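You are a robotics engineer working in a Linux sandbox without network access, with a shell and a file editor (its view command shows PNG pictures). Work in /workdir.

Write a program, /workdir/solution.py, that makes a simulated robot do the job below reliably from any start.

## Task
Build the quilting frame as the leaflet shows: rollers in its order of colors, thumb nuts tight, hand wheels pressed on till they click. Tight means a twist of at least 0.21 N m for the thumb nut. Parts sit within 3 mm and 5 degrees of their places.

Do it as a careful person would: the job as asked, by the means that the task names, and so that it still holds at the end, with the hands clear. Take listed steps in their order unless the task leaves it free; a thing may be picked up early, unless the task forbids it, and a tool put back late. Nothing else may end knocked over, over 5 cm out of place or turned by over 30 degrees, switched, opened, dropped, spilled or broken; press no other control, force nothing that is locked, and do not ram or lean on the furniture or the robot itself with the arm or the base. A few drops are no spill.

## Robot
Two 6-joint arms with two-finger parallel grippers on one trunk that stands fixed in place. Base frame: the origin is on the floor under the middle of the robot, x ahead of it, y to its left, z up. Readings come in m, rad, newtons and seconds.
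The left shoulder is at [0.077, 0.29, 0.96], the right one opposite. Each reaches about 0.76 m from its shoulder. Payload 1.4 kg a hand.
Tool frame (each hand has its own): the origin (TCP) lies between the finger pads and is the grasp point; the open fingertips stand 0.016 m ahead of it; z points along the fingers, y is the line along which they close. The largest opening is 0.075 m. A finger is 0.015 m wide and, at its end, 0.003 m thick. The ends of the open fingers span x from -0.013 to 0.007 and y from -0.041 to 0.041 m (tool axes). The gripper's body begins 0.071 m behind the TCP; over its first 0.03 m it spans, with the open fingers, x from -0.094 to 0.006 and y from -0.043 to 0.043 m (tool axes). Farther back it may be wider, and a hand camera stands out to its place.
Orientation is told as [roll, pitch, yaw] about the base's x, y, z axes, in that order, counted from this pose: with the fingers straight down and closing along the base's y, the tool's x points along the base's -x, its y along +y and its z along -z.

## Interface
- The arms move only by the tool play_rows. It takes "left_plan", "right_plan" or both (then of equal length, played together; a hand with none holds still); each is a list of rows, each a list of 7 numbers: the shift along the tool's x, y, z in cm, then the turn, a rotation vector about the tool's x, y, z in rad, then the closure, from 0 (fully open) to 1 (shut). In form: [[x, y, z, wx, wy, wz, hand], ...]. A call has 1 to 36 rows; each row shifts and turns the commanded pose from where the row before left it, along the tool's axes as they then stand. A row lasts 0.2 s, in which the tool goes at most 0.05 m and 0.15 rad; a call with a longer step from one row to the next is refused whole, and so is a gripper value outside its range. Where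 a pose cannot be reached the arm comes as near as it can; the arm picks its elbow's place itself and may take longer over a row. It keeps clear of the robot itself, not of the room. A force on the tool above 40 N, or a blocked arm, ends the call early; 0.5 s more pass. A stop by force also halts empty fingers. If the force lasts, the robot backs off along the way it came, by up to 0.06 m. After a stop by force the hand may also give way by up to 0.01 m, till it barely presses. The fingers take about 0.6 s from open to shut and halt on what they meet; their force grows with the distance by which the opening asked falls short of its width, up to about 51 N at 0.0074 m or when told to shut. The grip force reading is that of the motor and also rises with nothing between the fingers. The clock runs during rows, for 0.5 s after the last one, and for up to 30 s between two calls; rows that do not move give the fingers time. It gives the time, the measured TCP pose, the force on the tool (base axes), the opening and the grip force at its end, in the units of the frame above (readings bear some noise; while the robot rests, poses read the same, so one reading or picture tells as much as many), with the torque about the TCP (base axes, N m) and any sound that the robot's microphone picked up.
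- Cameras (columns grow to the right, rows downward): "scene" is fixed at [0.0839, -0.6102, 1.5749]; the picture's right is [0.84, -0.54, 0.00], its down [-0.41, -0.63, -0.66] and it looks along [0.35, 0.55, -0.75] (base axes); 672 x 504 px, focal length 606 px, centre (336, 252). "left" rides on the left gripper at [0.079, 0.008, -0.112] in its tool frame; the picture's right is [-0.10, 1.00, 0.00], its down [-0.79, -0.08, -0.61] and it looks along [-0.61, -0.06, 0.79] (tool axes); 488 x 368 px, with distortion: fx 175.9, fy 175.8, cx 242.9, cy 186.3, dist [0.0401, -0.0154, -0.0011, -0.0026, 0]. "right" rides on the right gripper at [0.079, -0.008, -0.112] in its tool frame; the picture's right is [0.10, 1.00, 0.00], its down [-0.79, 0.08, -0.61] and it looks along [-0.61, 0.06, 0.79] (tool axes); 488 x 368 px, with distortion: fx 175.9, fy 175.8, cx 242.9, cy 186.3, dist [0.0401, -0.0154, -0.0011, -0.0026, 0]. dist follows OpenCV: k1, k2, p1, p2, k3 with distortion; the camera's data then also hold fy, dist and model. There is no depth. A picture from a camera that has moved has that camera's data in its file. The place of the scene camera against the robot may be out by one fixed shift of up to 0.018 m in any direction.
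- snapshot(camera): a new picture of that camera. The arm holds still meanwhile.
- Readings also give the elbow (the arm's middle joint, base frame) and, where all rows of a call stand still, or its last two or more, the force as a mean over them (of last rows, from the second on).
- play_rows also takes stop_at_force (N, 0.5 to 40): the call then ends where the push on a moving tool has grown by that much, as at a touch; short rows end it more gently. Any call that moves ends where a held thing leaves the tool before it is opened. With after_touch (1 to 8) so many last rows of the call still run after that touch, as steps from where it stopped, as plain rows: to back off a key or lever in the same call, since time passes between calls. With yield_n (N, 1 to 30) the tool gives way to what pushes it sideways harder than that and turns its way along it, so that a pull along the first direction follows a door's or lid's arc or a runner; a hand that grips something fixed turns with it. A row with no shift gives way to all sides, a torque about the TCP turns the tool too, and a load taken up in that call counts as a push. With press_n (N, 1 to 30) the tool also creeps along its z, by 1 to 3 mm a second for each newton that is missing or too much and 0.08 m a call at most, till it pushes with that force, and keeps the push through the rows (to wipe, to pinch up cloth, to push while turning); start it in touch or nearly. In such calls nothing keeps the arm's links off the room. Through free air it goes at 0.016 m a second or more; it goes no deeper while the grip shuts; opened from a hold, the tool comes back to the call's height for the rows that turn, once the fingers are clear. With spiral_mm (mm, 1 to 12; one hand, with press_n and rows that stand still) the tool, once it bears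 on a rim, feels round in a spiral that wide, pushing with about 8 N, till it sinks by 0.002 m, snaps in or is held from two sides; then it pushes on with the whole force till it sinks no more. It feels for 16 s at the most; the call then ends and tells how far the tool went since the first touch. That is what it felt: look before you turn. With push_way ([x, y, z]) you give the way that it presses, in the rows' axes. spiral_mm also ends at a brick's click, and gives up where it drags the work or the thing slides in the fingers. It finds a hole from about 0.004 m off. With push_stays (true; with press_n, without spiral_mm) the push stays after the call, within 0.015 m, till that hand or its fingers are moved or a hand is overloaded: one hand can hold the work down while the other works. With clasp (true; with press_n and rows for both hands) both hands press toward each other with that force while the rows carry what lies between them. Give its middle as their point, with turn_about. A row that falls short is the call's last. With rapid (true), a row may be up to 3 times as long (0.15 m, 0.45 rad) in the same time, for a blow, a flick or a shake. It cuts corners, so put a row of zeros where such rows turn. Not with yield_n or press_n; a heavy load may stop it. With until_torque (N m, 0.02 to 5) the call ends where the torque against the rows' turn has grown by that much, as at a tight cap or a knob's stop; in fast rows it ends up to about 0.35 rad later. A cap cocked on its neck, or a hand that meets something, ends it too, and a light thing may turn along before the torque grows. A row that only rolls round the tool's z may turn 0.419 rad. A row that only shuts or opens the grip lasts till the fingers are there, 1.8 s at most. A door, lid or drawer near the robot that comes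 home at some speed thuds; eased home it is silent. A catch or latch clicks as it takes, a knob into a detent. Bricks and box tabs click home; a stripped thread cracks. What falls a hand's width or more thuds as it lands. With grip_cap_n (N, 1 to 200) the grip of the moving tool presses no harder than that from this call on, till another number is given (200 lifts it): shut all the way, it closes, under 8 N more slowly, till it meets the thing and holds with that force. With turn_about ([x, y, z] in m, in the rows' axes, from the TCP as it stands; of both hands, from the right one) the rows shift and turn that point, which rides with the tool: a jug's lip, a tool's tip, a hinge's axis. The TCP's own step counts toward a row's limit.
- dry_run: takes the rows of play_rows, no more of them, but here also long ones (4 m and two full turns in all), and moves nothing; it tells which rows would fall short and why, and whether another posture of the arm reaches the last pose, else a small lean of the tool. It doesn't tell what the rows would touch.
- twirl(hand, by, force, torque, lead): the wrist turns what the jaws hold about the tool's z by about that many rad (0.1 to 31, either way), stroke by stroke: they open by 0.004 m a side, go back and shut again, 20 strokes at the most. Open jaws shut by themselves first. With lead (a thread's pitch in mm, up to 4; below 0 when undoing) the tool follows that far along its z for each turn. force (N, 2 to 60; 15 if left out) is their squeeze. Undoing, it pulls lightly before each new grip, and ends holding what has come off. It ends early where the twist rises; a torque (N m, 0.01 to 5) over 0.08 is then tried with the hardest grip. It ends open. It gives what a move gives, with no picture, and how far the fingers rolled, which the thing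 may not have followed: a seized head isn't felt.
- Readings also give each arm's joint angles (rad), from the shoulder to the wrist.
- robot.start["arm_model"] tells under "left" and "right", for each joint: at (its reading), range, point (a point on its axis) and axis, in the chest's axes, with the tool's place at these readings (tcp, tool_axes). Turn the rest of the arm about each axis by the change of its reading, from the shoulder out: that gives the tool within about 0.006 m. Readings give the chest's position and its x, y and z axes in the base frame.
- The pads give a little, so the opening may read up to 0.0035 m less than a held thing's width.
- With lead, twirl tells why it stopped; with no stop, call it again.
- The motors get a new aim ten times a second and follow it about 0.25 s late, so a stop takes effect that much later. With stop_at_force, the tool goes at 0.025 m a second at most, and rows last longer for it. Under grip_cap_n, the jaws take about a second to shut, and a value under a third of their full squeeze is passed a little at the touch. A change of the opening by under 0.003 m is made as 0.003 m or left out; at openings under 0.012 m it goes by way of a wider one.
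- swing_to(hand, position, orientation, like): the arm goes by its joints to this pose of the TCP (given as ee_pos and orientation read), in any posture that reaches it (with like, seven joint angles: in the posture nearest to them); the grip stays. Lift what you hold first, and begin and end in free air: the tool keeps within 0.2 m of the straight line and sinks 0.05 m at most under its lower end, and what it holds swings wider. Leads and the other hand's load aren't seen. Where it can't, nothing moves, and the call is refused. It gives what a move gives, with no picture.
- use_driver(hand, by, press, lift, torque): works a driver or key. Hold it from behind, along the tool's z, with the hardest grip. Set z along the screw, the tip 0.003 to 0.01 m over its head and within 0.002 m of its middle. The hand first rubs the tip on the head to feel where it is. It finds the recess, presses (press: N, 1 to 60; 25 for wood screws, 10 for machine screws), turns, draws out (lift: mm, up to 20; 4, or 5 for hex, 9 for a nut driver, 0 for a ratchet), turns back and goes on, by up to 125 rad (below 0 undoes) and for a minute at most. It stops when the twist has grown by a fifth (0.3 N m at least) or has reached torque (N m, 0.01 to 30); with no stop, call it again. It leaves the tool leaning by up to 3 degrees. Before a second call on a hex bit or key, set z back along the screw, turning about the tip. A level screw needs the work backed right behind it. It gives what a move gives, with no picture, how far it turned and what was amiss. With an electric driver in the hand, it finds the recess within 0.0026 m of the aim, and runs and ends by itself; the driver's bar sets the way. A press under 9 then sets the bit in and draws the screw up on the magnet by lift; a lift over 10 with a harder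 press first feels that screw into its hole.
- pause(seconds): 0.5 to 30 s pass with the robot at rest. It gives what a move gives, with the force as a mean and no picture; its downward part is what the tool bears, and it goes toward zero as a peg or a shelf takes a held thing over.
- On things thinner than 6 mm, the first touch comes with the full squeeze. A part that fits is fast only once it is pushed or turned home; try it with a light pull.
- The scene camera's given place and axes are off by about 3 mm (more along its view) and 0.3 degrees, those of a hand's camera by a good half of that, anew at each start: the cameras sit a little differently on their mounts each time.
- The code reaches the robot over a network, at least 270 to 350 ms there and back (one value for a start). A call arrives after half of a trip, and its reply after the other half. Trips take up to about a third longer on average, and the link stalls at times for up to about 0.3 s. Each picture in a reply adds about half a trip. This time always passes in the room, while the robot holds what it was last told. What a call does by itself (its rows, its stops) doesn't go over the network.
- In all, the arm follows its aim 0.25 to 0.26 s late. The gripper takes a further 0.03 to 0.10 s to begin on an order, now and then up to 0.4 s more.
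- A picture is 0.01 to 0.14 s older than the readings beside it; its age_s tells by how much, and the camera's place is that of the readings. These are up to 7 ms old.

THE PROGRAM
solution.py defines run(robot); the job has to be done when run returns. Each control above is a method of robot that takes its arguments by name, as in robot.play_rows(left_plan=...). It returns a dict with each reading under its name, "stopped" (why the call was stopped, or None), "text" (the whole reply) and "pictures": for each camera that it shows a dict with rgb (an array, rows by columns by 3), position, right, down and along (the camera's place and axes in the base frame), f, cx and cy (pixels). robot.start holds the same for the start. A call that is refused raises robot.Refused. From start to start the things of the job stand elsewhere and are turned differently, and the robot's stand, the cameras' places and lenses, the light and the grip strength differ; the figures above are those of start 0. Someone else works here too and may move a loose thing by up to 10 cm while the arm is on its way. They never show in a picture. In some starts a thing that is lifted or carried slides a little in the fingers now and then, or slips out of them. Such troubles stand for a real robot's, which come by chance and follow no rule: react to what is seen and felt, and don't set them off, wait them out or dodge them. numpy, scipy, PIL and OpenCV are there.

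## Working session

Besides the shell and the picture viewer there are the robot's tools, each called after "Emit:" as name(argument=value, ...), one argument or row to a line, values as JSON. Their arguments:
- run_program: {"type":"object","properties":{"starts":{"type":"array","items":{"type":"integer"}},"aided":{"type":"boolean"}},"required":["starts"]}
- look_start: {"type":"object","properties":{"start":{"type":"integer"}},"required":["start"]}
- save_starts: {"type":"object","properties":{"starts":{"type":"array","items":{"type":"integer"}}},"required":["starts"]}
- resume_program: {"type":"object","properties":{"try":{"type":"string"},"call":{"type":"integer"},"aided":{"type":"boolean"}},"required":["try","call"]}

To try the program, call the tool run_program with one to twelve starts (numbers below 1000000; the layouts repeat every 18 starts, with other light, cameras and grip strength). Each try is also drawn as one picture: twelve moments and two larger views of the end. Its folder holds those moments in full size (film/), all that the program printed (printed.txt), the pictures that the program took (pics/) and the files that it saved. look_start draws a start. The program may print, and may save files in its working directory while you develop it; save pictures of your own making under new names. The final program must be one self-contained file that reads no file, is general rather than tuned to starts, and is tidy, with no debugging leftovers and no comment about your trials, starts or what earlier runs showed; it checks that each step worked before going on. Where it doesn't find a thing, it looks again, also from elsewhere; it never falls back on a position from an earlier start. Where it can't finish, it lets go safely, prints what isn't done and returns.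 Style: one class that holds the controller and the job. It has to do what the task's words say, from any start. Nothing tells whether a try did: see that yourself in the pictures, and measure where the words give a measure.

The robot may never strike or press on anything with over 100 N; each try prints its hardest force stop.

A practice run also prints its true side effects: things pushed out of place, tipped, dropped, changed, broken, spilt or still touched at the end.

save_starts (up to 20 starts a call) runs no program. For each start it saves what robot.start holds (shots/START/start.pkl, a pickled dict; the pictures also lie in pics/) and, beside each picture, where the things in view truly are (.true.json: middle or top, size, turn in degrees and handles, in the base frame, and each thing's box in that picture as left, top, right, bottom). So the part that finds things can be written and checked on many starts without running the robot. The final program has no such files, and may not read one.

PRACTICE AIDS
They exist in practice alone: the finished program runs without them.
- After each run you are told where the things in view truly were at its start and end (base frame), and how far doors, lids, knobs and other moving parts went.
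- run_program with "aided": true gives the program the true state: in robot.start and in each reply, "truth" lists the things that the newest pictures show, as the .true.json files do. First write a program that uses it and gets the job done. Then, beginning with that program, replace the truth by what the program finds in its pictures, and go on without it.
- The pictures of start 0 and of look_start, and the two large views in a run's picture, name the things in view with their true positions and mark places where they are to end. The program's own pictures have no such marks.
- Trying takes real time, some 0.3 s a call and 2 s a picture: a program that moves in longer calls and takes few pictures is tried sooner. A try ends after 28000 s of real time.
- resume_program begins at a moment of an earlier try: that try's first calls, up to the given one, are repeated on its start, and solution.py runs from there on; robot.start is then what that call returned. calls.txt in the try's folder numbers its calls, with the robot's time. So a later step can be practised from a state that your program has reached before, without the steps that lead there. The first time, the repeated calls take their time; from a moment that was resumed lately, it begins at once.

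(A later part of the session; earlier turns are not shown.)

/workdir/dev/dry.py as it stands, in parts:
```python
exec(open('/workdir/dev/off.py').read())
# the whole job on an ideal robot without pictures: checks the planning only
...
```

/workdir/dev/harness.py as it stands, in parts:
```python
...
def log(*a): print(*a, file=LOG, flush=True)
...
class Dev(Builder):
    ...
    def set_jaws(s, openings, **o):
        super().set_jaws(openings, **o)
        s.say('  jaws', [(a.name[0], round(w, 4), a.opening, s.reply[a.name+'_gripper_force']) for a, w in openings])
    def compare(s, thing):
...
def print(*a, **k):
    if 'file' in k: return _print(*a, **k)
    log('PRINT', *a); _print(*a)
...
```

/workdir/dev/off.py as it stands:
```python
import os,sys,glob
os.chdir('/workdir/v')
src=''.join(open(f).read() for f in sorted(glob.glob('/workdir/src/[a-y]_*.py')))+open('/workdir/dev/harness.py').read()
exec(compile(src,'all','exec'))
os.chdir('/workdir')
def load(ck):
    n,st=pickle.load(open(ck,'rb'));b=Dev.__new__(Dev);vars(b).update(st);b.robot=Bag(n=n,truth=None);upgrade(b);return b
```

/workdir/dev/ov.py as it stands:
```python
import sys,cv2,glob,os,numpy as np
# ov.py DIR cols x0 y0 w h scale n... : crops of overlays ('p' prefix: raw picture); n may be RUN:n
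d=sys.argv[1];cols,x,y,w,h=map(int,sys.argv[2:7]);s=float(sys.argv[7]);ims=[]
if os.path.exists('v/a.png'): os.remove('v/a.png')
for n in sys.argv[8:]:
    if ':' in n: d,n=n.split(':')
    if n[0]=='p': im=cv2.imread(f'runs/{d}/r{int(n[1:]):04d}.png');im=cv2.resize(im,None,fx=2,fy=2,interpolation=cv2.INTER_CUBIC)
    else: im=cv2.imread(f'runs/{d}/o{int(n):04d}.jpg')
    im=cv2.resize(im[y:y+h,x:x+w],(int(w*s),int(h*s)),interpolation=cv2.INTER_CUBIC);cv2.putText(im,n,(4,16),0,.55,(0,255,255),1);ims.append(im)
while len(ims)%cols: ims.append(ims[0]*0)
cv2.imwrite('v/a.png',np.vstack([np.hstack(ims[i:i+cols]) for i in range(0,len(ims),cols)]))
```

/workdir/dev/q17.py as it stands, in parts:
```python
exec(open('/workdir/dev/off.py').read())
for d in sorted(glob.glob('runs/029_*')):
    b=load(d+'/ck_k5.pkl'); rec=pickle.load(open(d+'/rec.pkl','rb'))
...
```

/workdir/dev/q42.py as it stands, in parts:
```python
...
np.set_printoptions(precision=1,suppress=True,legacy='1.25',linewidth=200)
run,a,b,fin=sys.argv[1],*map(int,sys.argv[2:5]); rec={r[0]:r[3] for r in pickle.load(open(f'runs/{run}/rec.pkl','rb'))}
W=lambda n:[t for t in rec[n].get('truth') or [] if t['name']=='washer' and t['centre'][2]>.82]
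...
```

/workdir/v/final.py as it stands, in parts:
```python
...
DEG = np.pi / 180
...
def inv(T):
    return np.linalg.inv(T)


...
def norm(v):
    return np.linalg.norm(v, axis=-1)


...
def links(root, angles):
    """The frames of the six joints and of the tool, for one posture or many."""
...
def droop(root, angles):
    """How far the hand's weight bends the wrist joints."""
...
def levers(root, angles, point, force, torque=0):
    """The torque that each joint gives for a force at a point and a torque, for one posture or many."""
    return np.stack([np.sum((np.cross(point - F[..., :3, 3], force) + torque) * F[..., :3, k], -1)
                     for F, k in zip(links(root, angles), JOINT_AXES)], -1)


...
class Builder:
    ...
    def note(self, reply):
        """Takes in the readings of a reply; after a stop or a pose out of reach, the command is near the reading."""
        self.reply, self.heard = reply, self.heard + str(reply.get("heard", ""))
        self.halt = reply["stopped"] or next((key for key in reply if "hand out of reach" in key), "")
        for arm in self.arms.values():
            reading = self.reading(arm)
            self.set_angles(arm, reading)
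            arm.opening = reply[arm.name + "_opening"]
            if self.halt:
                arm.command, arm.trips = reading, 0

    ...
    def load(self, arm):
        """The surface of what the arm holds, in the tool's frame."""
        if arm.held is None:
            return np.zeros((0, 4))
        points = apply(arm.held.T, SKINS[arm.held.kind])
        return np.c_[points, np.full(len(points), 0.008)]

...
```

```bash
cd /workdir; cat > dev/q45.py <<'E'
import re, pickle, glob, sys, numpy as np
rows = []
for d in sorted(glob.glob('runs/030_*')):
    rec = pickle.load(open(d + '/rec.pkl', 'rb')); ang = {}; last = None
    for n, name, kw, r in rec:
        if name == 'play_rows': last = r
        elif last: ang[n] = last
    seen = set(); prev = {}
    for l in open(d + '/log.txt'):
        m = re.match(r'\[(\d+) .*\] look (\d+) (left|right) jump \[(.*?)\] (.*)', l)
        if not m or int(m[2]) < 30 or m[2] in seen: continue
        seen.add(m[2]); n = int(m[2]); q = np.array(ang[n]['plant'][m[3]][1]) if 'plant' in ang[n] else None
        if q is None: continue
        j = np.array(m[4].split(), float); ms = re.findall(r'([a-z]{2})(\d+)/(\d+)', m[5])
        w = sum(int(x[2]) for x in ms); mean = sum(int(x[1]) * int(x[2]) for x in ms) / max(w, 1) / 10
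        mv = np.linalg.norm(q - prev.get(m[3], q)); prev[m[3]] = q
        rows.append((d[-2:], n, m[3], mv, np.linalg.norm(j[:3]), np.linalg.norm(j[3:]), mean, w, np.degrees(q)))
far = [r for r in rows if r[3] > 0.4]
print(len(rows), len(far), 'jump pct', np.percentile([r[4] for r in far], [50, 90, 97, 99]), 'match pct', np.percentile([r[6] for r in rows if r[7] > 30], [1, 3, 10, 50]))
for r in sorted(far, key=lambda r: -r[4])[:14]: print(r[:3], '%.1f %.1f %.2f m%.2f %d' % r[3:8], r[8].round())
print()
for r in sorted([r for r in rows if r[7] > 30], key=lambda r: r[6])[:25]: print(r[:3], '%.1f %.1f %.2f m%.2f %d' % r[3:8], r[8].round())
E
python3 dev/q45.py
```

```text
2780 734 jump pct [1.04430699 1.95754857 2.6610121  3.49470221] match pct [0.27793116 0.41950969 0.51788991 0.7039604 ]
('87', 141, 'left') 2.1 5.0 0.11 m0.62 872 [  2.  65. -53. -21. -10.   6.]
('90', 139, 'left') 3.0 4.1 0.26 m0.65 920 [  1.  62. -48. -26. -11.   5.]
('96', 592, 'right') 2.2 3.9 0.30 m0.54 524 [ 37.  67. -55. -56.   1.   2.]
('88', 122, 'left') 1.9 3.7 0.33 m0.81 446 [-37.  46. -24. -24.  20. 109.]
('89', 1030, 'left') 4.0 3.7 0.18 m0.52 431 [  -0.   86.  -35. -139.  -73.   84.]
('86', 1249, 'right') 2.9 3.7 0.11 m0.54 314 [  -5.   81.  -14. -149.   72.  -88.]
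('87', 121, 'left') 1.8 3.6 0.41 m0.76 444 [-36.  54. -37. -15.  18. 112.]
('86', 1189, 'right') 2.7 3.5 0.33 m0.49 328 [  -5.   88.  -40. -120.   72.  -87.]
('84', 142, 'left') 2.0 3.4 0.25 m0.57 989 [ -3.  53. -32. -35.  -0.  -0.]
('96', 46, 'right') 1.9 3.3 0.32 m0.84 398 [ 44.  61. -48. -50. -37. -31.]
('96', 136, 'left') 1.9 3.2 0.29 m0.72 484 [-38.  49. -27. -22.  18. 110.]
('90', 116, 'left') 2.6 3.2 0.29 m0.73 574 [-44.  31.  24. -98.  21. 111.]
('84', 119, 'left') 1.8 3.2 0.26 m0.70 533 [-36.  43. -19. -36.   9. 108.]
('89', 119, 'left') 1.8 3.1 0.31 m0.80 463 [-38.  46. -24. -25.  20. 105.]

('95', 1210, 'right') 0.3 0.0 0.00 m0.05 504 [ -4.  75. -39. -59.  60. -77.]
('86', 992, 'right') 0.1 0.0 0.00 m0.13 576 [  1.  59. -48. -16.  38.  72.]
('86', 412, 'left') 0.0 0.0 0.00 m0.13 352 [-42.  61. -35. -82.   1.   3.]
('93', 459, 'right') 0.1 0.0 0.00 m0.15 74 [ -6.  65. -39. -82.  -3.  -4.]
('95', 1269, 'right') 0.2 0.0 0.00 m0.16 321 [  -5.   69.    6. -153.   71.  -84.]
('94', 443, 'left') 0.0 0.0 0.00 m0.17 354 [-43.  66. -46. -72.   9.   7.]
('84', 414, 'left') 0.2 0.0 0.00 m0.18 155 [ 18.  53. -29. -50.  14.  29.]
('86', 409, 'left') 0.1 0.0 0.00 m0.18 317 [-41.  60. -36. -82.   0.   3.]
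('96', 546, 'right') 0.8 0.5 0.06 m0.18 53 [  -6.   63.   -7. -109.    2.  -86.]
('90', 635, 'left') 0.2 0.0 0.00 m0.18 338 [  7.  71. -43. -59.  27.  36.]
('85', 373, 'left') 0.1 0.0 0.00 m0.19 294 [-39.  60. -40. -74.  -2.   2.]
('96', 402, 'left') 0.0 0.0 0.00 m0.20 309 [-39.  62. -39. -77.  -1.  -0.]
('96', 1070, 'right') 1.0 0.0 0.00 m0.20 38 [ -2.  70. -40. -85.  -1.   1.]
('01', 315, 'right') 0.2 0.0 0.00 m0.20 316 [ 29.  62. -35. -75. -16. -22.]
('90', 480, 'left') 0.7 0.0 0.00 m0.21 253 [  5.  54. -27. -58.  21.  31.]
('93', 1370, 'left') 0.1 0.0 0.00 m0.21 396 [   5.   74.   -4. -163.  -71.   92.]
('90', 632, 'left') 0.5 0.0 0.00 m0.22 178 [  7.  66. -49. -50.  26.  36.]
('85', 369, 'left') 0.0 0.0 0.00 m0.22 365 [-39.  61. -38. -77.  -2.   2.]
('90', 640, 'left') 0.2 0.0 0.00 m0.22 209 [  7.  66. -47. -52.  27.  36.]
('90', 518, 'left') 0.4 0.0 0.00 m0.23 157 [  8.  63. -45. -53.  19.  27.]
('96', 610, 'right') 0.2 0.0 0.00 m0.23 488 [ 37.  65. -56. -53.   0.   2.]
('86', 1271, 'right') 0.1 0.0 0.00 m0.23 322 [  -6.   81.  -15. -149.   73.  -88.]
('86', 1210, 'right') 0.1 0.0 0.00 m0.24 304 [  -6.   87.  -37. -121.   71.  -86.]
('86', 437, 'left') 0.0 0.0 0.00 m0.26 349 [-42.  61. -36. -83.   1.   2.]
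('86', 488, 'left') 0.0 0.0 0.00 m0.26 360 [-41.  61. -38. -80.  -0.   3.]
```

```bash
cd /workdir; grep -n "^\[4[01][0-9] \|^\[39[0-9] " runs/030_start86/log.txt | cut -c1-250 | head -50
```

```text
480:[390 t=908 w=1088]   steer l err [ 0.   0.  -1.1 -0.2  0.2 -0.1] F [-4.1, -1.9, 2.5] z 26.8
481:[391 t=909 w=1090]   jaws [('l', 0, 0.0193, 60.3)]
482:[393 t=912 w=1095] look 393 left jump [-0.128 -0.314 -0.121  0.073  0.041  0.008] cr8/111 st7/132 wh8/19 wh6/40 wa8/8 wa5/17 wa6/12 held moved [-1.144 -0.001 -0.667 -0.03   0.436  0.042]
483:[393 t=912 w=1095]   truth washer belief-true [ 4.5 -5.6  1. ] yaw 20.0 [0.536, 0.448, 0.827] -1.0 3 [0.826, 0.829]
484:[395 t=920 w=1109] look 395 left jump [-0.427 -0.81   0.332  0.004 -0.07  -0.156] ba7/12 bl8/55 ch5/21 ra7/82 nu8/37 nu5/21 nu8/29 wa10/8 held moved [-0.265  0.004 -0.141  0.083  0.039 -0.121]
485:[395 t=920 w=1109] look 395 left jump [-0.037 -0.476  0.459 -0.05  -0.053 -0.132] ba7/12 bl8/56 ch5/20 ra7/82 nu8/37 nu5/20 nu8/27 wa9/9 held moved [-0.365  0.008 -0.183  0.083 -0.215 -0.122]
486:[395 t=920 w=1109] look 395 left jump [-0.045 -0.478  0.465 -0.047 -0.053 -0.13 ] ba7/12 bl8/56 ch5/20 ra7/82 nu8/37 nu5/20 nu8/27 wa9/9 held moved [-0.366  0.008 -0.183  0.083 -0.22  -0.122]
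487:[395 t=920 w=1109] HELD washer [(6.1, array([-0.3,  0. , -0.1,  0.1,  0. , -0.1])), (4.0, array([-0.4,  0. , -0.2,  0.1, -0.2, -0.1])), (4.1, array([-0.4,  0. , -0.2,  0.1, -0.2, -0.1]))]
488:[395 t=920 w=1109] look 395 left jump [-0.049  0.094  0.086  0.015  0.004 -0.011] ba7/12 bl8/55 ch5/19 ra7/82 nu8/37 nu5/19 nu8/28 wa10/8 held moved [-0.031  0.003 -0.003  0.075 -0.09  -0.11 ]
489:[396 t=924 w=1114]   steer l err [-0.6  0.8 -2.5  0.2  0.3  0.1] F [-7.0, 6.6, 0.9] z 125.5
490:[397 t=926 w=1116]   steer l err [-0.8  1.  -1.9  0.3  0.4  0.1] F [-6.9, 4.6, 0.8] z 122.1
491:[398 t=926 w=1118] look 398 left jump [-0.849  0.315 -0.259  0.077 -0.04   0.036] ba8/13 bl8/112 ch2/35 ra7/85 wh6/27 nu6/34 nu5/19 nu6/22 wa10/8 held moved [-0.043  0.004 -0.017  0.073 -0.056 -0.107]
492:[399 t=928 w=1120]   steer l err [-0.6  0.5  1.3 -0.  -0.   0. ] F [-4.2, 3.0, 1.2] z 122.1
493:[400 t=930 w=1123]   steer l err [ 0.6 -0.5  1.  -0.   0.   0. ] F [-4.9, 4.2, 1.6] z 118.9
494:[401 t=931 w=1126]   steer l err [ 0.9 -0.7  0.7 -0.3 -0.4 -0. ] F [5.6, -5.3, 0.3] z 118.6
495:[402 t=933 w=1130]   steer l err [ 1.  -0.8  0.6 -0.3 -0.4 -0. ] F [-1.8, 0.7, -0.9] z 118.5
496:[403 t=934 w=1132]   steer l err [ 1.  -0.8  0.7 -0.2 -0.3 -0. ] F [1.7, -1.9, -0.3] z 118.5
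497:[404 t=937 w=1138]   steer l err [ 1.  -0.7  1.6 -0.3 -0.5 -0.1] F [3.4, -2.3, 3.7] z 116.5
498:[405 t=938 w=1143]   steer l err [ 0.8 -0.8  4.3 -0.3 -0.5 -0.1] F [-3.6, 2.7, 5.4] z 116.2
499:[406 t=940 w=1148]   steer l err [ 2.2 -2.   6.6 -0.6 -0.8 -0.1] F [-0.5, 0.9, 6.2] z 115.5
500:[407 t=940 w=1150] look 407 left jump [ 1.067  0.242  1.756 -0.047  0.035 -0.019] ba6/13 bl9/114 ch2/33 ra4/79 wh7/27 nu1/10 nu4/7 wa9/8 held moved [-0.033  0.004 -0.002  0.072 -0.007 -0.104]
502:[409 t=943 w=1158] look 409 left jump [-0. -0. -0.  0. -0.  0.] ba5/11 bl1/84 ch2/28 ra1/85 wh0/20 nu2/36 nu3/19 nu3/26 wa10/8 held moved [ 0.011  0.004  0.023  0.065 -0.082 -0.095]
503:[409 t=943 w=1158] look 409 left jump [-0. -0. -0.  0. -0.  0.] ba5/12 bl0/78 ch2/26 ra1/85 wh0/16 nu2/35 nu3/19 nu3/25 wa10/8 held moved [-0.024  0.01   0.022  0.07  -0.29  -0.102]
504:[409 t=943 w=1158] look 409 left jump [-0. -0. -0.  0. -0.  0.] ba5/12 bl0/78 ch2/26 ra1/85 wh0/16 nu2/35 nu3/19 nu3/25 wa10/8 held moved [-0.024  0.01   0.022  0.07  -0.29  -0.102]
505:[409 t=943 w=1158] HELD washer [(6.4, array([ 0. ,  0. ,  0. ,  0.1, -0.1, -0.1])), (4.0, array([-0. ,  0. ,  0. ,  0.1, -0.3, -0.1])), (4.0, array([-0. ,  0. ,  0. ,  0.1, -0.3, -0.1]))]
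506:[409 t=943 w=1158] look 409 left jump [-0.436  0.368 -3.396  0.09   0.079  0.005] ba6/13 bl8/87 ch2/27 ra7/84 wh4/23 nu7/34 nu4/19 nu7/23 wa10/8 held moved [-0.021  0.004  0.003  0.055 -0.071 -0.08 ]
507:[410 t=946 w=1163]   steer l err [-1.3  1.6 -4.   0.3  0.5  0.1] F [6.8, -6.2, -1.2] z 123.9
508:[411 t=948 w=1165]   steer l err [-0.2  0.5 -1.1  0.2  0.2  0.1] F [-7.4, 6.8, 0.4] z 122.8
509:[412 t=948 w=1167] look 412 left jump [0. 0. 0. 0. 0. 0.] ba2/14 bl1/111 ch0/36 ra0/88 wh2/23 nu2/33 nu4/18 nu3/21 wa10/8 held moved [0. 0. 0. 0. 0. 0.]
510:[413 t=951 w=1169]   steer l err [-0.1  0.4  2.   0.1  0.1  0.1] F [-6.1, 6.0, 1.3] z 122.9
511:[414 t=953 w=1173]   steer l err [ 0.2  0.2 -2.4  0.1  0.1  0.1] F [2.3, -2.1, 0.5] z 115.5
512:[415 t=954 w=1177]   steer l err [ 0.6 -1.3  1.3 -0.1 -0.3  0.2] F [3.0, -1.8, 1.5] z 116.2
513:[416 t=956 w=1182]   steer l err [ 2.1 -2.6  3.1 -0.7 -0.9  0.2] F [3.0, -2.5, 3.5] z 115.0
514:[417 t=958 w=1188]   steer l err [ 3.4 -3.6  5.5 -1.  -1.4  0.2] F [0.2, -0.6, 4.2] z 114.4
515:[418 t=958 w=1190] look 418 left jump [ 1.099  0.851  2.457 -0.017  0.026  0.022] ba6/13 bl8/110 ch2/35 ra4/81 wh7/29 nu2/3 wa8/7 held moved [-0.039  0.004 -0.003  0.047 -0.016 -0.068]
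```

```bash
cd /workdir; python3 dev/ov.py 030_start86 2 150 100 700 560 0.9 398 407 409 412; grep -n "^\[4[12][0-9] \|^\[43[0-9] " runs/030_start86/log.txt | cut -c1-200 | tail -n +11 | grep -v HELD | head -32
```

```text
518:[420 t=961 w=1198] look 420 left jump [-0. -0. -0.  0. -0.  0.] ba6/13 bl1/79 ch2/28 ra1/88 wh0/19 nu2/35 nu2/18 nu4/27 wa10/8 held moved [-0.015  0.009  0.013  0.046  0.002 -0.067]
519:[420 t=961 w=1198] look 420 left jump [-0. -0. -0.  0. -0.  0.] ba6/13 bl1/79 ch2/28 ra1/88 wh0/19 nu2/35 nu2/18 nu4/27 wa10/8 held moved [-0.015  0.009  0.013  0.046  0.002 -0.067]
521:[420 t=961 w=1198] look 420 left jump [-0.158  0.094  0.159  0.053  0.025  0.018] ba6/13 bl9/88 ch2/28 ra7/86 wh7/22 nu8/36 nu5/19 nu7/25 wa10/8 held moved [-0.004  0.003  0.008  0.036  0.016 -0.0
522:[421 t=965 w=1203]   steer l err [ 0.   1.4 -0.7 -0.1  0.   0.3] F [-7.8, 7.1, -0.5] z 127.2
523:[422 t=967 w=1206]   steer l err [-1.   0.5 -2.   0.1  0.2  0.2] F [-8.0, 6.8, 1.0] z 121.8
524:[423 t=967 w=1207] look 423 left jump [ 0.452  0.226  1.645  0.011 -0.023  0.035] ba6/13 bl8/110 ch2/36 ra7/87 wh6/22 nu7/34 nu6/19 nu6/21 wa10/8 held moved [-0.007  0.003  0.006  0.036  0.012 -0.
525:[424 t=970 w=1210]   steer l err [-0.8  0.9 -0.2  0.1  0.2  0.2] F [-0.9, 0.5, 0.9] z 120.6
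526:[425 t=972 w=1214]   steer l err [ 0.7 -0.3 -0.3 -0.1  0.1  0.2] F [2.2, -1.4, 1.3] z 117.5
527:[426 t=974 w=1218]   steer l err [ 2.2 -1.8  4.1 -0.4 -0.3  0.2] F [0.4, 1.4, -1.0] z 121.9
528:[427 t=975 w=1221]   steer l err [ 0.9 -0.8  1.2 -0.3 -0.1  0.2] F [7.7, -5.0, -0.6] z 119.0
529:[428 t=977 w=1225]   steer l err [ 0.7 -0.7  1.1 -0.4 -0.3  0.2] F [8.1, -7.5, -0.1] z 119.0
530:[429 t=979 w=1231]   steer l err [ 1.1 -1.1  1.9 -0.5 -0.4  0.2] F [-7.5, 6.7, 1.8] z 116.7
531:[430 t=981 w=1236]   steer l err [ 2.2 -2.1  4.3 -0.8 -0.7  0.2] F [-6.9, 7.7, 2.7] z 116.2
532:[431 t=983 w=1240]   steer l err [ 2.5 -2.3  6.6 -0.9 -0.8  0.2] F [-5.9, 5.4, 5.1] z 115.5
533:[432 t=983 w=1242] look 432 left jump [ 0.233 -0.064  1.469 -0.063  0.005 -0.003] ba7/13 bl8/112 ch1/35 ra4/82 wh7/27 nu2/13 nu2/10 nu0/4 wa8/7 held moved [-0.013  0.003  0.003  0.028  0.015 -0.04
535:[434 t=986 w=1248] look 434 left jump [-0. -0. -0.  0. -0.  0.] ba6/14 bl2/84 ch2/29 ra1/89 wh3/20 nu8/35 nu4/20 nu7/25 wa10/8 held moved [-0.001  0.003  0.011  0.03   0.093 -0.043]
536:[434 t=986 w=1249] look 434 left jump [-0. -0. -0.  0. -0.  0.] ba5/14 bl0/77 ch2/28 ra1/86 wh0/17 nu2/34 nu2/19 nu3/26 wa10/8 held moved [ 0.023  0.007  0.033  0.034  0.278 -0.049]
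537:[434 t=986 w=1249] look 434 left jump [-0. -0. -0.  0. -0.  0.] ba5/14 bl0/77 ch2/28 ra1/86 wh0/17 nu2/34 nu2/19 nu3/26 wa10/8 held moved [ 0.023  0.007  0.033  0.034  0.278 -0.049]
539:[434 t=986 w=1249] look 434 left jump [-0.326  0.536 -3.282  0.045  0.029  0.031] ba7/13 bl8/84 ch2/29 ra7/89 wh6/21 nu8/35 nu4/20 nu7/25 wa10/8 held moved [ 0.014  0.002  0.011  0.024  0.104 -0.0
540:[435 t=989 w=1253]   steer l err [-0.7  0.8  0.3  0.1  0.  -0.1] F [-6.7, 7.0, -0.3] z 128.1
541:[436 t=991 w=1255]   steer l err [-0.   0.6  0.3  0.2 -0.  -0. ] F [-1.5, 0.3, 2.4] z 124.1
542:[437 t=991 w=1257] look 437 left jump [-0. -0. -0.  0. -0.  0.] ba5/14 bl2/104 ch2/33 ra1/87 wh0/27 nu5/35 nu5/19 nu6/22 wa10/8 held moved [ 0.01   0.002  0.006  0.021  0.046 -0.032]
543:[438 t=994 w=1259]   steer l err [-0.6  1.2 -0.9  0.2  0.1 -0.1] F [0.1, -1.1, 2.1] z 119.9
544:[439 t=995 w=1262]   steer l err [-1.   0.5 -0.4  0.2  0.2 -0.1] F [-7.4, 7.1, 0.7] z 117.4
```

View /workdir/v/a.png

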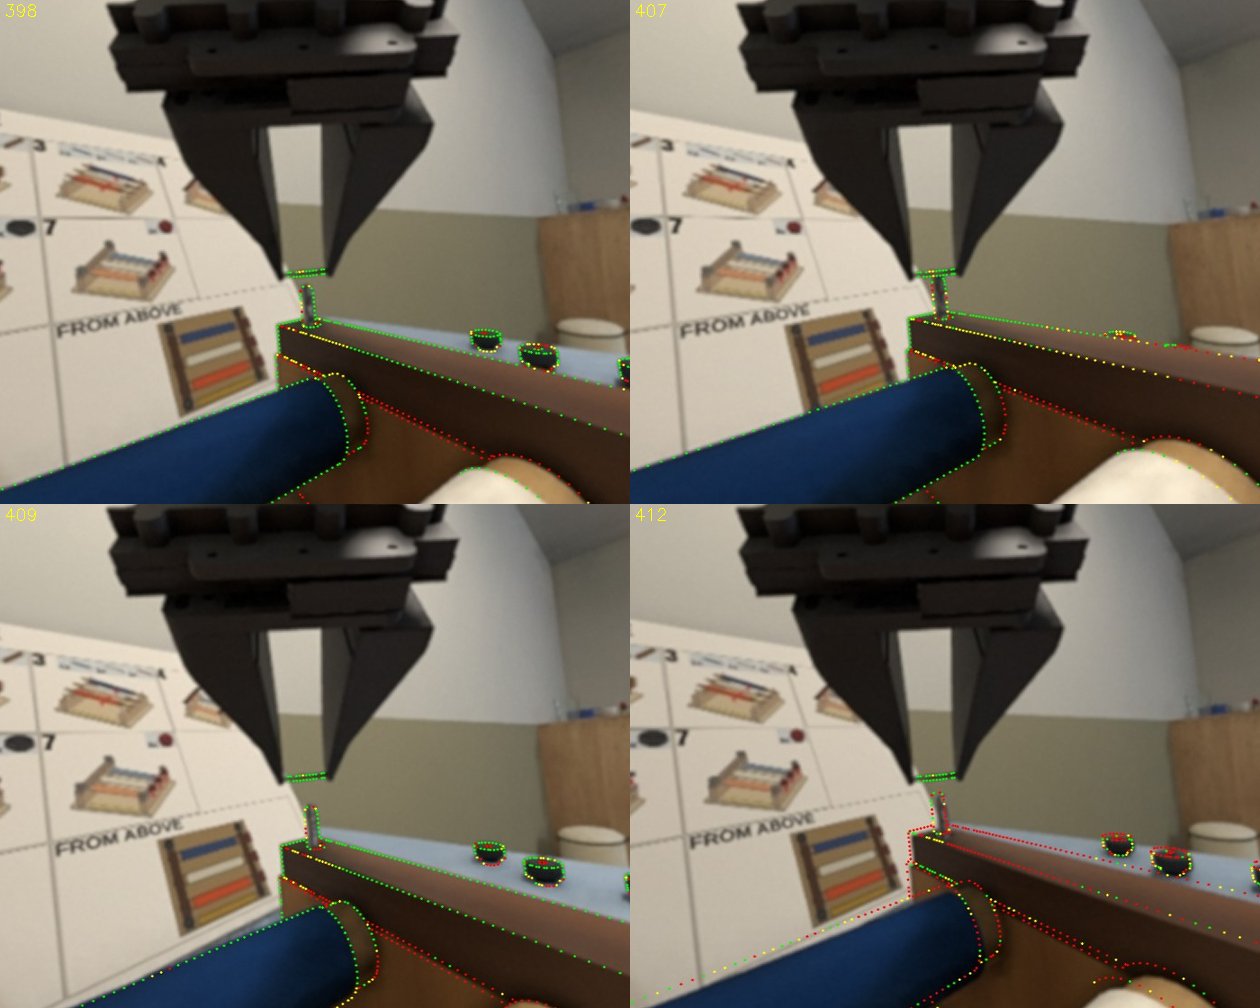

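```bash
cd /workdir; cat > dev/q46.py <<'E'
exec(open('/workdir/dev/off.py').read())
run, side, a, z = sys.argv[1], sys.argv[2], int(sys.argv[3]), int(sys.argv[4])
rec = pickle.load(open(f'runs/{run}/rec.pkl', 'rb')); last = None
for n, name, kw, r in rec:
    if name == 'play_rows': last = r
    if not a <= n <= z: continue
    c, q, tau = last['plant'][side]
    s = ''
    if r.get('truth'):
        w = min(r['truth'], key=lambda t: norm(np.subtract(t['centre'], last[side + '_ee_pos'])))
        s = '%s true-read %s' % (w['name'], (np.subtract(w['centre'], last[side + '_ee_pos']) * 1e3).round(1))
    print(n, name[:4], (q / DEG).round(2), 'cmd-q', ((c - q) * 1e3).round(0), s)
E
python3 dev/q46.py 030_start86 left 394 437
```

```text
394 play [-41.4   59.71 -36.57 -81.57   0.3    3.51] cmd-q [  4.  -0.   7.   8. -12.  -5.] washer true-read [ 11.2  -4.9 -18.8]
395 snap [-41.4   59.71 -36.57 -81.57   0.3    3.51] cmd-q [  4.  -0.   7.   8. -12.  -5.] washer true-read [ 11.2  -4.9 -18.8]
396 play [-41.4   60.33 -35.08 -82.39   0.09   3.1 ] cmd-q [  2.   3.   2. -13.  -6. -11.] washer true-read [ 11.4  -4.3 -20.1]
397 play [-41.4   60.56 -34.81 -82.77   0.14   3.11] cmd-q [  1.   2.   4. -20.  -7. -10.] washer true-read [ 10.5  -4.6 -19.7]
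398 snap [-41.4   60.56 -34.81 -82.77   0.14   3.11] cmd-q [  1.   2.   4. -20.  -7. -10.] washer true-read [ 10.5  -4.6 -19.7]
399 play [-41.35  60.6  -34.64 -83.49   0.09   2.98] cmd-q [  0.   7.  -4. -11.  -6.  -8.] washer true-read [ 11.1  -4.1 -19.2]
400 play [-41.38  61.35 -35.36 -83.4    0.1    3.  ] cmd-q [  0.   2.   5. -21.  -6.  -8.] washer true-read [ 10.3  -4.  -19.7]
401 play [-41.37  61.1  -34.42 -84.72   0.14   2.92] cmd-q [ 0. -3. -3. -0. -7. -7.] washer true-read [ 10.7  -4.8 -20.7]
402 play [-41.29  61.12 -34.43 -84.73   0.07   2.91] cmd-q [ -1.   0. -12.  25.  -6.  -7.] washer true-read [ 11.2  -5.3 -20.6]
403 play [-41.3   61.23 -34.76 -84.27   0.11   2.93] cmd-q [-1.  0. -8. 23. -7. -7.] washer true-read [ 10.3  -4.5 -20.4]
404 play [-41.38  61.25 -34.23 -85.05   0.07   2.8 ] cmd-q [ 0.  5. -7. 33. -6. -5.] washer true-read [ 11.9  -4.6 -18.6]
405 play [-41.42  61.25 -34.15 -85.13   0.1    2.82] cmd-q [ 1. 10. -3. 20. -6. -5.] washer true-read [ 12.2  -4.4 -18.3]
406 play [-41.4   61.57 -34.3  -85.77   0.09   2.84] cmd-q [ 0. 11. -1. 30. -6. -5.] washer true-read [ 11.7  -4.3 -17.7]
407 snap [-41.4   61.57 -34.3  -85.77   0.09   2.84] cmd-q [ 0. 11. -1. 30. -6. -5.] washer true-read [ 11.7  -4.3 -17.7]
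408 play [-41.42  60.28 -35.82 -82.14   0.2    2.85] cmd-q [ -0.  -6. -10.  24.   1.   0.] washer true-read [ 11.6  -3.1 -21.5]
409 snap [-41.42  60.28 -35.82 -82.14   0.2    2.85] cmd-q [ -0.  -6. -10.  24.   1.   0.] washer true-read [ 11.6  -3.1 -21.5]
410 play [-41.61  60.13 -35.08 -81.86   0.59   2.87] cmd-q [ 0. -7. -2.  6.  6.  0.] washer true-read [ 12.9  -2.5 -21.7]
411 play [-41.65  60.5  -35.36 -82.29   0.7    2.86] cmd-q [  0.   1.   2. -15.   4.   0.] washer true-read [ 12.7  -2.2 -18.9]
412 snap [-41.65  60.5  -35.36 -82.29   0.7    2.86] cmd-q [  0.   1.   2. -15.   4.   0.] washer true-read [ 12.7  -2.2 -18.9]
413 play [-41.65  60.43 -35.16 -82.53   0.65   2.85] cmd-q [  1.  -0.   8. -23.   5.   0.] washer true-read [ 12.7  -2.1 -19. ]
414 play [-41.6   61.06 -34.66 -83.66   0.6    2.82] cmd-q [ -1.  -2.   6. -17.   6.   1.] washer true-read [ 12.1  -3.2 -19.6]
415 play [-41.79  61.07 -34.46 -84.37   0.96   2.89] cmd-q [  2.  -6.   9. -13.  -0.  -0.] washer true-read [ 13.   -2.4 -20.3]
416 play [-41.72  61.2  -33.87 -85.9    0.92   2.87] cmd-q [ 1.  3. -1. 14.  1.  0.] washer true-read [ 13.1  -2.7 -19.2]
417 play [-41.68  61.35 -33.62 -86.87   1.01   2.87] cmd-q [ 1.  3.  1. 34. -1.  0.] washer true-read [ 12.5  -3.2 -18.7]
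418 snap [-41.68  61.35 -33.62 -86.87   1.01   2.87] cmd-q [ 1.  3.  1. 34. -1.  0.] washer true-read [ 12.5  -3.2 -18.7]
419 play [-41.6   59.33 -34.28 -83.04   0.84   2.86] cmd-q [ -0.   3. -28.  31.  -4.  -1.] washer true-read [ 12.1  -3.1 -21.7]
420 snap [-41.6   59.33 -34.28 -83.04   0.84   2.86] cmd-q [ -0.   3. -28.  31.  -4.  -1.] washer true-read [ 12.1  -3.1 -20.7]
421 play [-41.78  60.26 -35.51 -82.29   0.85   2.84] cmd-q [  1.  10. -17.  20.  -4.  -1.] washer true-read [ 13.7  -1.8 -18.8]
422 play [-41.9   60.79 -35.52 -82.57   0.96   2.86] cmd-q [  1.   8. -16.  19.  -6.  -1.] washer true-read [ 13.4  -1.9 -19.7]
423 snap [-41.9   60.79 -35.52 -82.57   0.96   2.86] cmd-q [  1.   8. -16.  19.  -6.  -1.] washer true-read [ 13.4  -1.9 -19.7]
424 play [-41.91  60.88 -35.   -83.19   0.96   2.86] cmd-q [  1.   3. -10.  -7.  -6.  -2.] washer true-read [ 12.7  -2.1 -19.7]
425 play [-41.88  61.59 -35.52 -83.55   0.83   2.83] cmd-q [ -0.   3.  -0. -12.  -4.  -1.] washer true-read [ 13.3  -1.8 -19.6]
426 play [-41.92  61.53 -36.03 -83.55   0.93   2.87] cmd-q [ 0. -6.  7. -9. -6. -2.] washer true-read [ 12.9  -2.3 -20.1]
427 play [-41.9   61.4  -35.3  -83.88   0.75   2.82] cmd-q [-0. -5. -0. -3. -2. -1.] washer true-read [ 13.3  -2.2 -21.1]
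428 play [-41.93  61.18 -34.69 -84.48   0.84   2.82] cmd-q [ 0. -3. -5.  8. -4. -1.] washer true-read [ 13.5  -2.3 -21.1]
429 play [-41.91  61.4  -34.48 -85.09   0.81   2.86] cmd-q [ 0.  6. -6. 18. -3. -1.] washer true-read [ 13.   -2.  -18.9]
430 play [-41.92  61.64 -34.53 -85.68   0.89   2.89] cmd-q [ 1.  6.  3. 22. -5. -2.] washer true-read [ 12.9  -3.  -18.4]
431 play [-41.87  61.71 -34.43 -85.98   0.79   2.85] cmd-q [-0. 10.  2. 23. -3. -1.] washer true-read [ 13.4  -3.1 -17.7]
432 snap [-41.87  61.71 -34.43 -85.98   0.79   2.85] cmd-q [-0. 10.  2. 23. -3. -1.] washer true-read [ 13.4  -3.1 -17.7]
433 play [-41.84  60.14 -35.66 -82.24   0.91   2.85] cmd-q [  1.   1. -22.  25.  -2.  -4.] washer true-read [ 11.6  -3.  -21.2]
434 snap [-41.84  60.14 -35.66 -82.24   0.91   2.85] cmd-q [  1.   1. -22.  25.  -2.  -4.] washer true-read [ 11.6  -3.  -21.2]
435 play [-41.8   60.29 -35.8  -82.11   0.85   2.32] cmd-q [ 0.  7. -9. 11. -0. -7.] washer true-read [ 12.2  -3.6 -19.1]
436 play [-41.86  60.76 -35.82 -82.56   1.02   2.35] cmd-q [  1.   8.  -4. -12.  -3.  -8.] washer true-read [ 11.9  -2.9 -19.2]
437 snap [-41.86  60.76 -35.82 -82.56   1.02   2.35] cmd-q [  1.   8.  -4. -12.  -3.  -8.] washer true-read [ 11.9  -2.9 -19.2]
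```

```bash
cd /workdir; cat > dev/q47.py <<'E'
exec(open('/workdir/dev/off.py').read())
import re
out = {}
for d in sorted(glob.glob('runs/030_*') + glob.glob('runs/029_*')):
    if not os.path.exists(d + '/rec.pkl'): continue
    cks = sorted(glob.glob(d + '/ck_k*.pkl'), key=os.path.getmtime)
    if not cks: continue
    b = load(cks[-1]); rec = pickle.load(open(d + '/rec.pkl', 'rb'))
    steer = {}
    for l in open(d + '/log.txt'):
        m = re.match(r'\[(\d+) .*\]   steer ([lr]) err \[(.*?)\]', l)
        if m: steer[int(m[1])] = (m[2], np.array(m[3].split(), float))
    for side, arm in b.arms.items():
        Q, rows = [], []
        for n, name, kw, r in rec:
            if name != 'play_rows' or 'plant' not in r: continue
            c, q, tau = r['plant'][side]; Q.append(q)
            if not r.get('truth') or r[side + '_gripper_force'] < 25 or r[side + '_opening'] < .01: continue
            T = links(arm.root.T, q + arm.joints.T + droop(arm.foot, q))[-1]
            w = min(r['truth'], key=lambda t: norm(np.subtract(t['centre'], T[:3, 3])))
            if norm(np.subtract(w['centre'], T[:3, 3])) > 0.05 or w['centre'][2] < 0.78: continue
            p = np.array(w['centre'], float)
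            J = np.array([levers(arm.root.T, q + arm.joints.T, p, way) for way in np.eye(3)])
            rows.append(dict(n=n, i=len(Q) - 1, name=w['name'], p=p, T=T, J=J, c=c, q=q, tau=tau, steer=steer.get(n, ('', None))))
        out[d, side] = (np.array(Q), rows)
pickle.dump(out, open('v/hold.pkl', 'wb')); print({k: len(v[1]) for k, v in out.items()})
E
python3 dev/q47.py | cut -c1-600
cat > dev/q48.py <<'E'
import pickle, numpy as np
from scipy.optimize import least_squares
DEG = np.pi / 180; np.set_printoptions(precision=3, suppress=True, linewidth=200)
data = pickle.load(open('v/hold.pkl', 'rb'))
def pairs(key):
    Q, rows = data[key]; P = []
    for a, c in zip(rows, rows[1:]):
        if c['i'] - a['i'] == 1 and a['name'] == c['name'] and np.linalg.norm(c['p'] - a['p']) < 0.04 and a['name'] != 'thumb nut' or 0:
            if any(x['steer'][1] is not None and np.abs(x['steer'][1][:3]).max() > 2.5 for x in (a, c)): continue
            loc = np.linalg.inv(a['T']) @ np.r_[a['p'], 1]
            P.append((a['i'], c['i'], c['p'] - (c['T'] @ loc)[:3], c['J'], c['tau'] - a['tau'], (c['c'] - c['q']) - (a['c'] - a['q'])))
    return P
def play(Q, b):
    s = np.zeros(6); out = [s]
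    for d in np.diff(Q, axis=0): s = np.clip(s - d * np.sign(b + 1e-12), -abs(b), abs(b)); out.append(s)
    return np.array(out)
PP = {k: pairs(k) for k in data}; PP = {k: v for k, v in PP.items() if len(v) > 20}
AR = {k: [np.array(x) for x in zip(*v)] for k, v in PP.items()}
def res(x, keys):
    r = []
    for k in keys:
        i, j, d, J, dt, dc = AR[k]; S = play(data[k][0], x[:6] * DEG); e = S[j] - S[i]
        if len(x) > 6: e = e + x[6:] * DEG * dt
        r.append((d - np.einsum('nij,nj->ni', J, e)).ravel() * 1e3)
    return np.concatenate(r)
keys = list(PP); x0 = np.array([0.1, 0, 0, 0.04, 0.09, 0.07])
def show(t, x, keys): r = res(x, keys).reshape(-1, 3); print(t, x, len(r), 'rms', np.sqrt(np.mean(np.clip(r, -3, 3) ** 2, 0)))
show('now', x0, keys)
f = least_squares(res, x0 + .02, args=(keys,), loss='soft_l1', f_scale=.6, diff_step=.05, max_nfev=15); show('back', f.x, keys)
g = least_squares(res, np.r_[f.x, np.full(6, .01)], args=(keys,), loss='soft_l1', f_scale=.6, diff_step=.05, max_nfev=15); show('back+tau', g.x, keys)
for k in keys[::2]:
    h = least_squares(lambda y: res(np.r_[y, f.x[4:]], [k]), np.abs(f.x[:4]) + .01, loss='soft_l1', f_scale=.6, diff_step=.05, max_nfev=15); show(k, np.r_[h.x, f.x[4:]], [k])
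E
python3 dev/q48.py
```

```text
{('runs/029_start72', 'left'): 165, ('runs/029_start72', 'right'): 172, ('runs/029_start73', 'left'): 172, ('runs/029_start73', 'right'): 236, ('runs/029_start74', 'left'): 172, ('runs/029_start74', 'right'): 284, ('runs/029_start75', 'left'): 200, ('runs/029_start75', 'right'): 215, ('runs/029_start76', 'left'): 165, ('runs/029_start76', 'right'): 274, ('runs/029_start77', 'left'): 47, ('runs/029_start77', 'right'): 403, ('runs/029_start78', 'left'): 156, ('runs/029_start78', 'right'): 154, ('runs/029_start79', 'left'): 187, ('runs/029_start79', 'right'): 226, ('runs/029_start80', 'left'): 17
now [0.1  0.   0.   0.04 0.09 0.07] 5174 rms [1.026 1.159 0.919]
back [ 0.138  0.039  0.013 -0.002  0.064  0.176] 5174 rms [1.008 1.156 0.855]
back+tau [ 0.115  0.028  0.017  0.003  0.036  0.257  0.047  0.038 -0.054  0.075 -0.039 -0.375] 5174 rms [0.996 1.105 0.817]
('runs/029_start72', 'left') [0.17  0.053 0.024 0.007 0.064 0.176] 70 rms [0.685 0.548 0.632]
('runs/029_start73', 'left') [0.171 0.053 0.03  0.013 0.064 0.176] 85 rms [1.22  1.201 0.663]
('runs/029_start74', 'left') [ 0.039  0.046  0.    -0.084  0.064  0.176] 98 rms [1.334 1.139 0.484]
('runs/029_start75', 'left') [0.163 0.081 0.009 0.019 0.064 0.176] 77 rms [0.54  0.739 0.687]
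('runs/029_start76', 'left') [0.202 0.033 0.002 0.006 0.064 0.176] 65 rms [1.347 1.004 0.662]
('runs/029_start77', 'left') [ 0.109  0.028 -0.037  0.049  0.064  0.176] 36 rms [0.6   0.853 0.56 ]
('runs/029_start78', 'left') [ 0.125  0.032 -0.003 -0.015  0.064  0.176] 76 rms [1.116 0.912 0.58 ]
('runs/029_start79', 'left') [0.182 0.05  0.067 0.456 0.064 0.176] 88 rms [1.369 1.305 0.678]
('runs/029_start80', 'left') [0.03  0.012 0.003 0.04  0.064 0.176] 109 rms [0.828 1.225 0.701]
('runs/029_start81', 'left') [0.096 0.053 0.02  0.014 0.064 0.176] 87 rms [0.936 0.908 0.685]
('runs/029_start82', 'left') [0.03  0.098 0.379 1.37  0.064 0.176] 87 rms [1.172 1.266 1.058]
('runs/029_start83', 'right') [0.132 0.037 0.015 0.043 0.064 0.176] 80 rms [0.482 0.577 0.441]
('runs/030_start84', 'left') [0.212 0.064 0.027 0.03  0.064 0.176] 93 rms [0.839 1.236 0.63 ]
('runs/030_start85', 'left') [ 0.241  0.027 -0.03  -0.596  0.064  0.176] 120 rms [1.321 1.68  0.861]
('runs/030_start86', 'left') [ 0.129  0.056  0.026 -0.021  0.064  0.176] 150 rms [1.471 1.303 0.636]
('runs/030_start87', 'left') [0.119 0.053 0.046 0.012 0.064 0.176] 25 rms [0.712 0.651 0.742]
('runs/030_start88', 'left') [ 0.028  0.045  0.011 -0.023  0.064  0.176] 134 rms [1.502 1.513 0.74 ]
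('runs/030_start89', 'left') [0.163 0.049 0.027 0.032 0.064 0.176] 93 rms [0.578 0.642 0.695]
('runs/030_start90', 'left') [ 0.151  0.054  0.019 -0.001  0.064  0.176] 89 rms [0.527 0.582 0.511]
('runs/030_start93', 'left') [ 0.925  0.073  0.005 -0.023  0.064  0.176] 93 rms [1.235 0.91  0.563]
('runs/030_start94', 'left') [ 0.202  0.061  0.013 -0.007  0.064  0.176] 66 rms [0.541 0.653 0.591]
('runs/030_start95', 'left') [0.299 0.021 0.016 0.011 0.064 0.176] 113 rms [1.1   1.744 0.665]
('runs/030_start96', 'left') [ 0.232  0.047  0.005 -0.011  0.064  0.176] 125 rms [1.103 1.126 0.63 ]
```

```bash
cd /workdir; cat > dev/q49.py <<'E'
exec(open('dev/q48.py').read().split('def res')[0].replace("a['name'] != 'thumb nut' or 0", "True"))
def res(x, keys, model):
    r = []
    for k in keys:
        i, j, d, J, dt, dc = AR[k]; e = 0
        if 'b' in model: S = play(data[k][0], x[:6] * DEG); e = S[j] - S[i]
        if 't' in model: e = e + x[-6:] * DEG * dt
        if 'c' in model: e = e + x[-6:] * dc
        r.append((d - np.einsum('nij,nj->ni', J, e)).ravel() * 1e3)
    return np.concatenate(r)
keys = list(PP); x0 = np.array([0.1, 0, 0, 0.04, 0.09, 0.07])
def show(t, x, keys, model): r = res(x, keys, model).reshape(-1, 3); print(t, x, len(r), 'mad', 1.48 * np.median(np.abs(r), 0), 'cost %.0f' % np.log1p((r / .6) ** 2).sum())
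show('none', x0 * 0, keys, 'b'); show('now', x0, keys, 'b')
for model, s in (('b', x0 + .03), ('t', np.full(6, .01)), ('c', np.full(6, .01)), ('bt', np.r_[x0 + .03, np.full(6, .01)])):
    f = least_squares(res, s, args=(keys, model), loss='cauchy', f_scale=.6, diff_step=.05, max_nfev=15); show(model, f.x, keys, model)
for side in ('left', 'right'):
    ks = [k for k in keys if k[1] == side]
    f = least_squares(res, x0 + .03, args=(ks, 'b'), loss='cauchy', f_scale=.6, diff_step=.05, max_nfev=15); show(side, f.x, ks, 'b')
for k in keys[::3]:
    h = least_squares(lambda y: res(np.r_[y[0], y[1], y[1] / 2, .03, .07, .1], [k], 'b'), [.1, .05], loss='cauchy', f_scale=.6, diff_step=.05, max_nfev=15); print(k[0][-2:], k[1][0], h.x, end='; ')
E
python3 dev/q49.py; cat v/dall.out | cut -c1-300
```

```text
none [0. 0. 0. 0. 0. 0.] 5949 mad [0.737 0.934 0.625] cost 20288
now [0.1  0.   0.   0.04 0.09 0.07] 5949 mad [0.663 0.768 0.652] cost 19274
b [0.145 0.031 0.012 0.001 0.046 0.08 ] 5949 mad [0.64  0.723 0.596] cost 18680
t [ 0.063  0.042 -0.066  0.085 -0.023 -0.375] 5949 mad [0.723 0.875 0.577] cost 19245
c [-0.317 -0.148 -0.137 -0.105 -0.152 -0.103] 5949 mad [0.707 0.862 0.579] cost 19149
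bt [ 0.124  0.022  0.015  0.003  0.027  0.09   0.044  0.032 -0.051  0.072 -0.029 -0.321] 5949 mad [0.637 0.708 0.561] cost 18058
left [ 0.132  0.032  0.016  0.001  0.045 -0.013] 2254 mad [0.712 0.771 0.631] cost 7825
right [0.171 0.03  0.01  0.001 0.062 0.106] 3695 mad [0.595 0.688 0.583] cost 10824
72 l [0.162 0.035]; 73 r [0.205 0.035]; 75 l [0.462 0.042]; 76 r [0.033 0.038]; 78 l [0.079 0.033]; 79 r [0.105 0.033]; 81 l [0.091 0.049]; 82 r [0.194 0.03 ]; 84 l [0.175 0.044]; 85 r [0.175 0.034]; 87 l [0.129 0.035]; 88 r [0.087 0.036]; 90 l [0.154 0.061]; 93 r [0.19  0.039]; 95 l [0.23  0.022]; 96 r [0.03  0.027]; 
```

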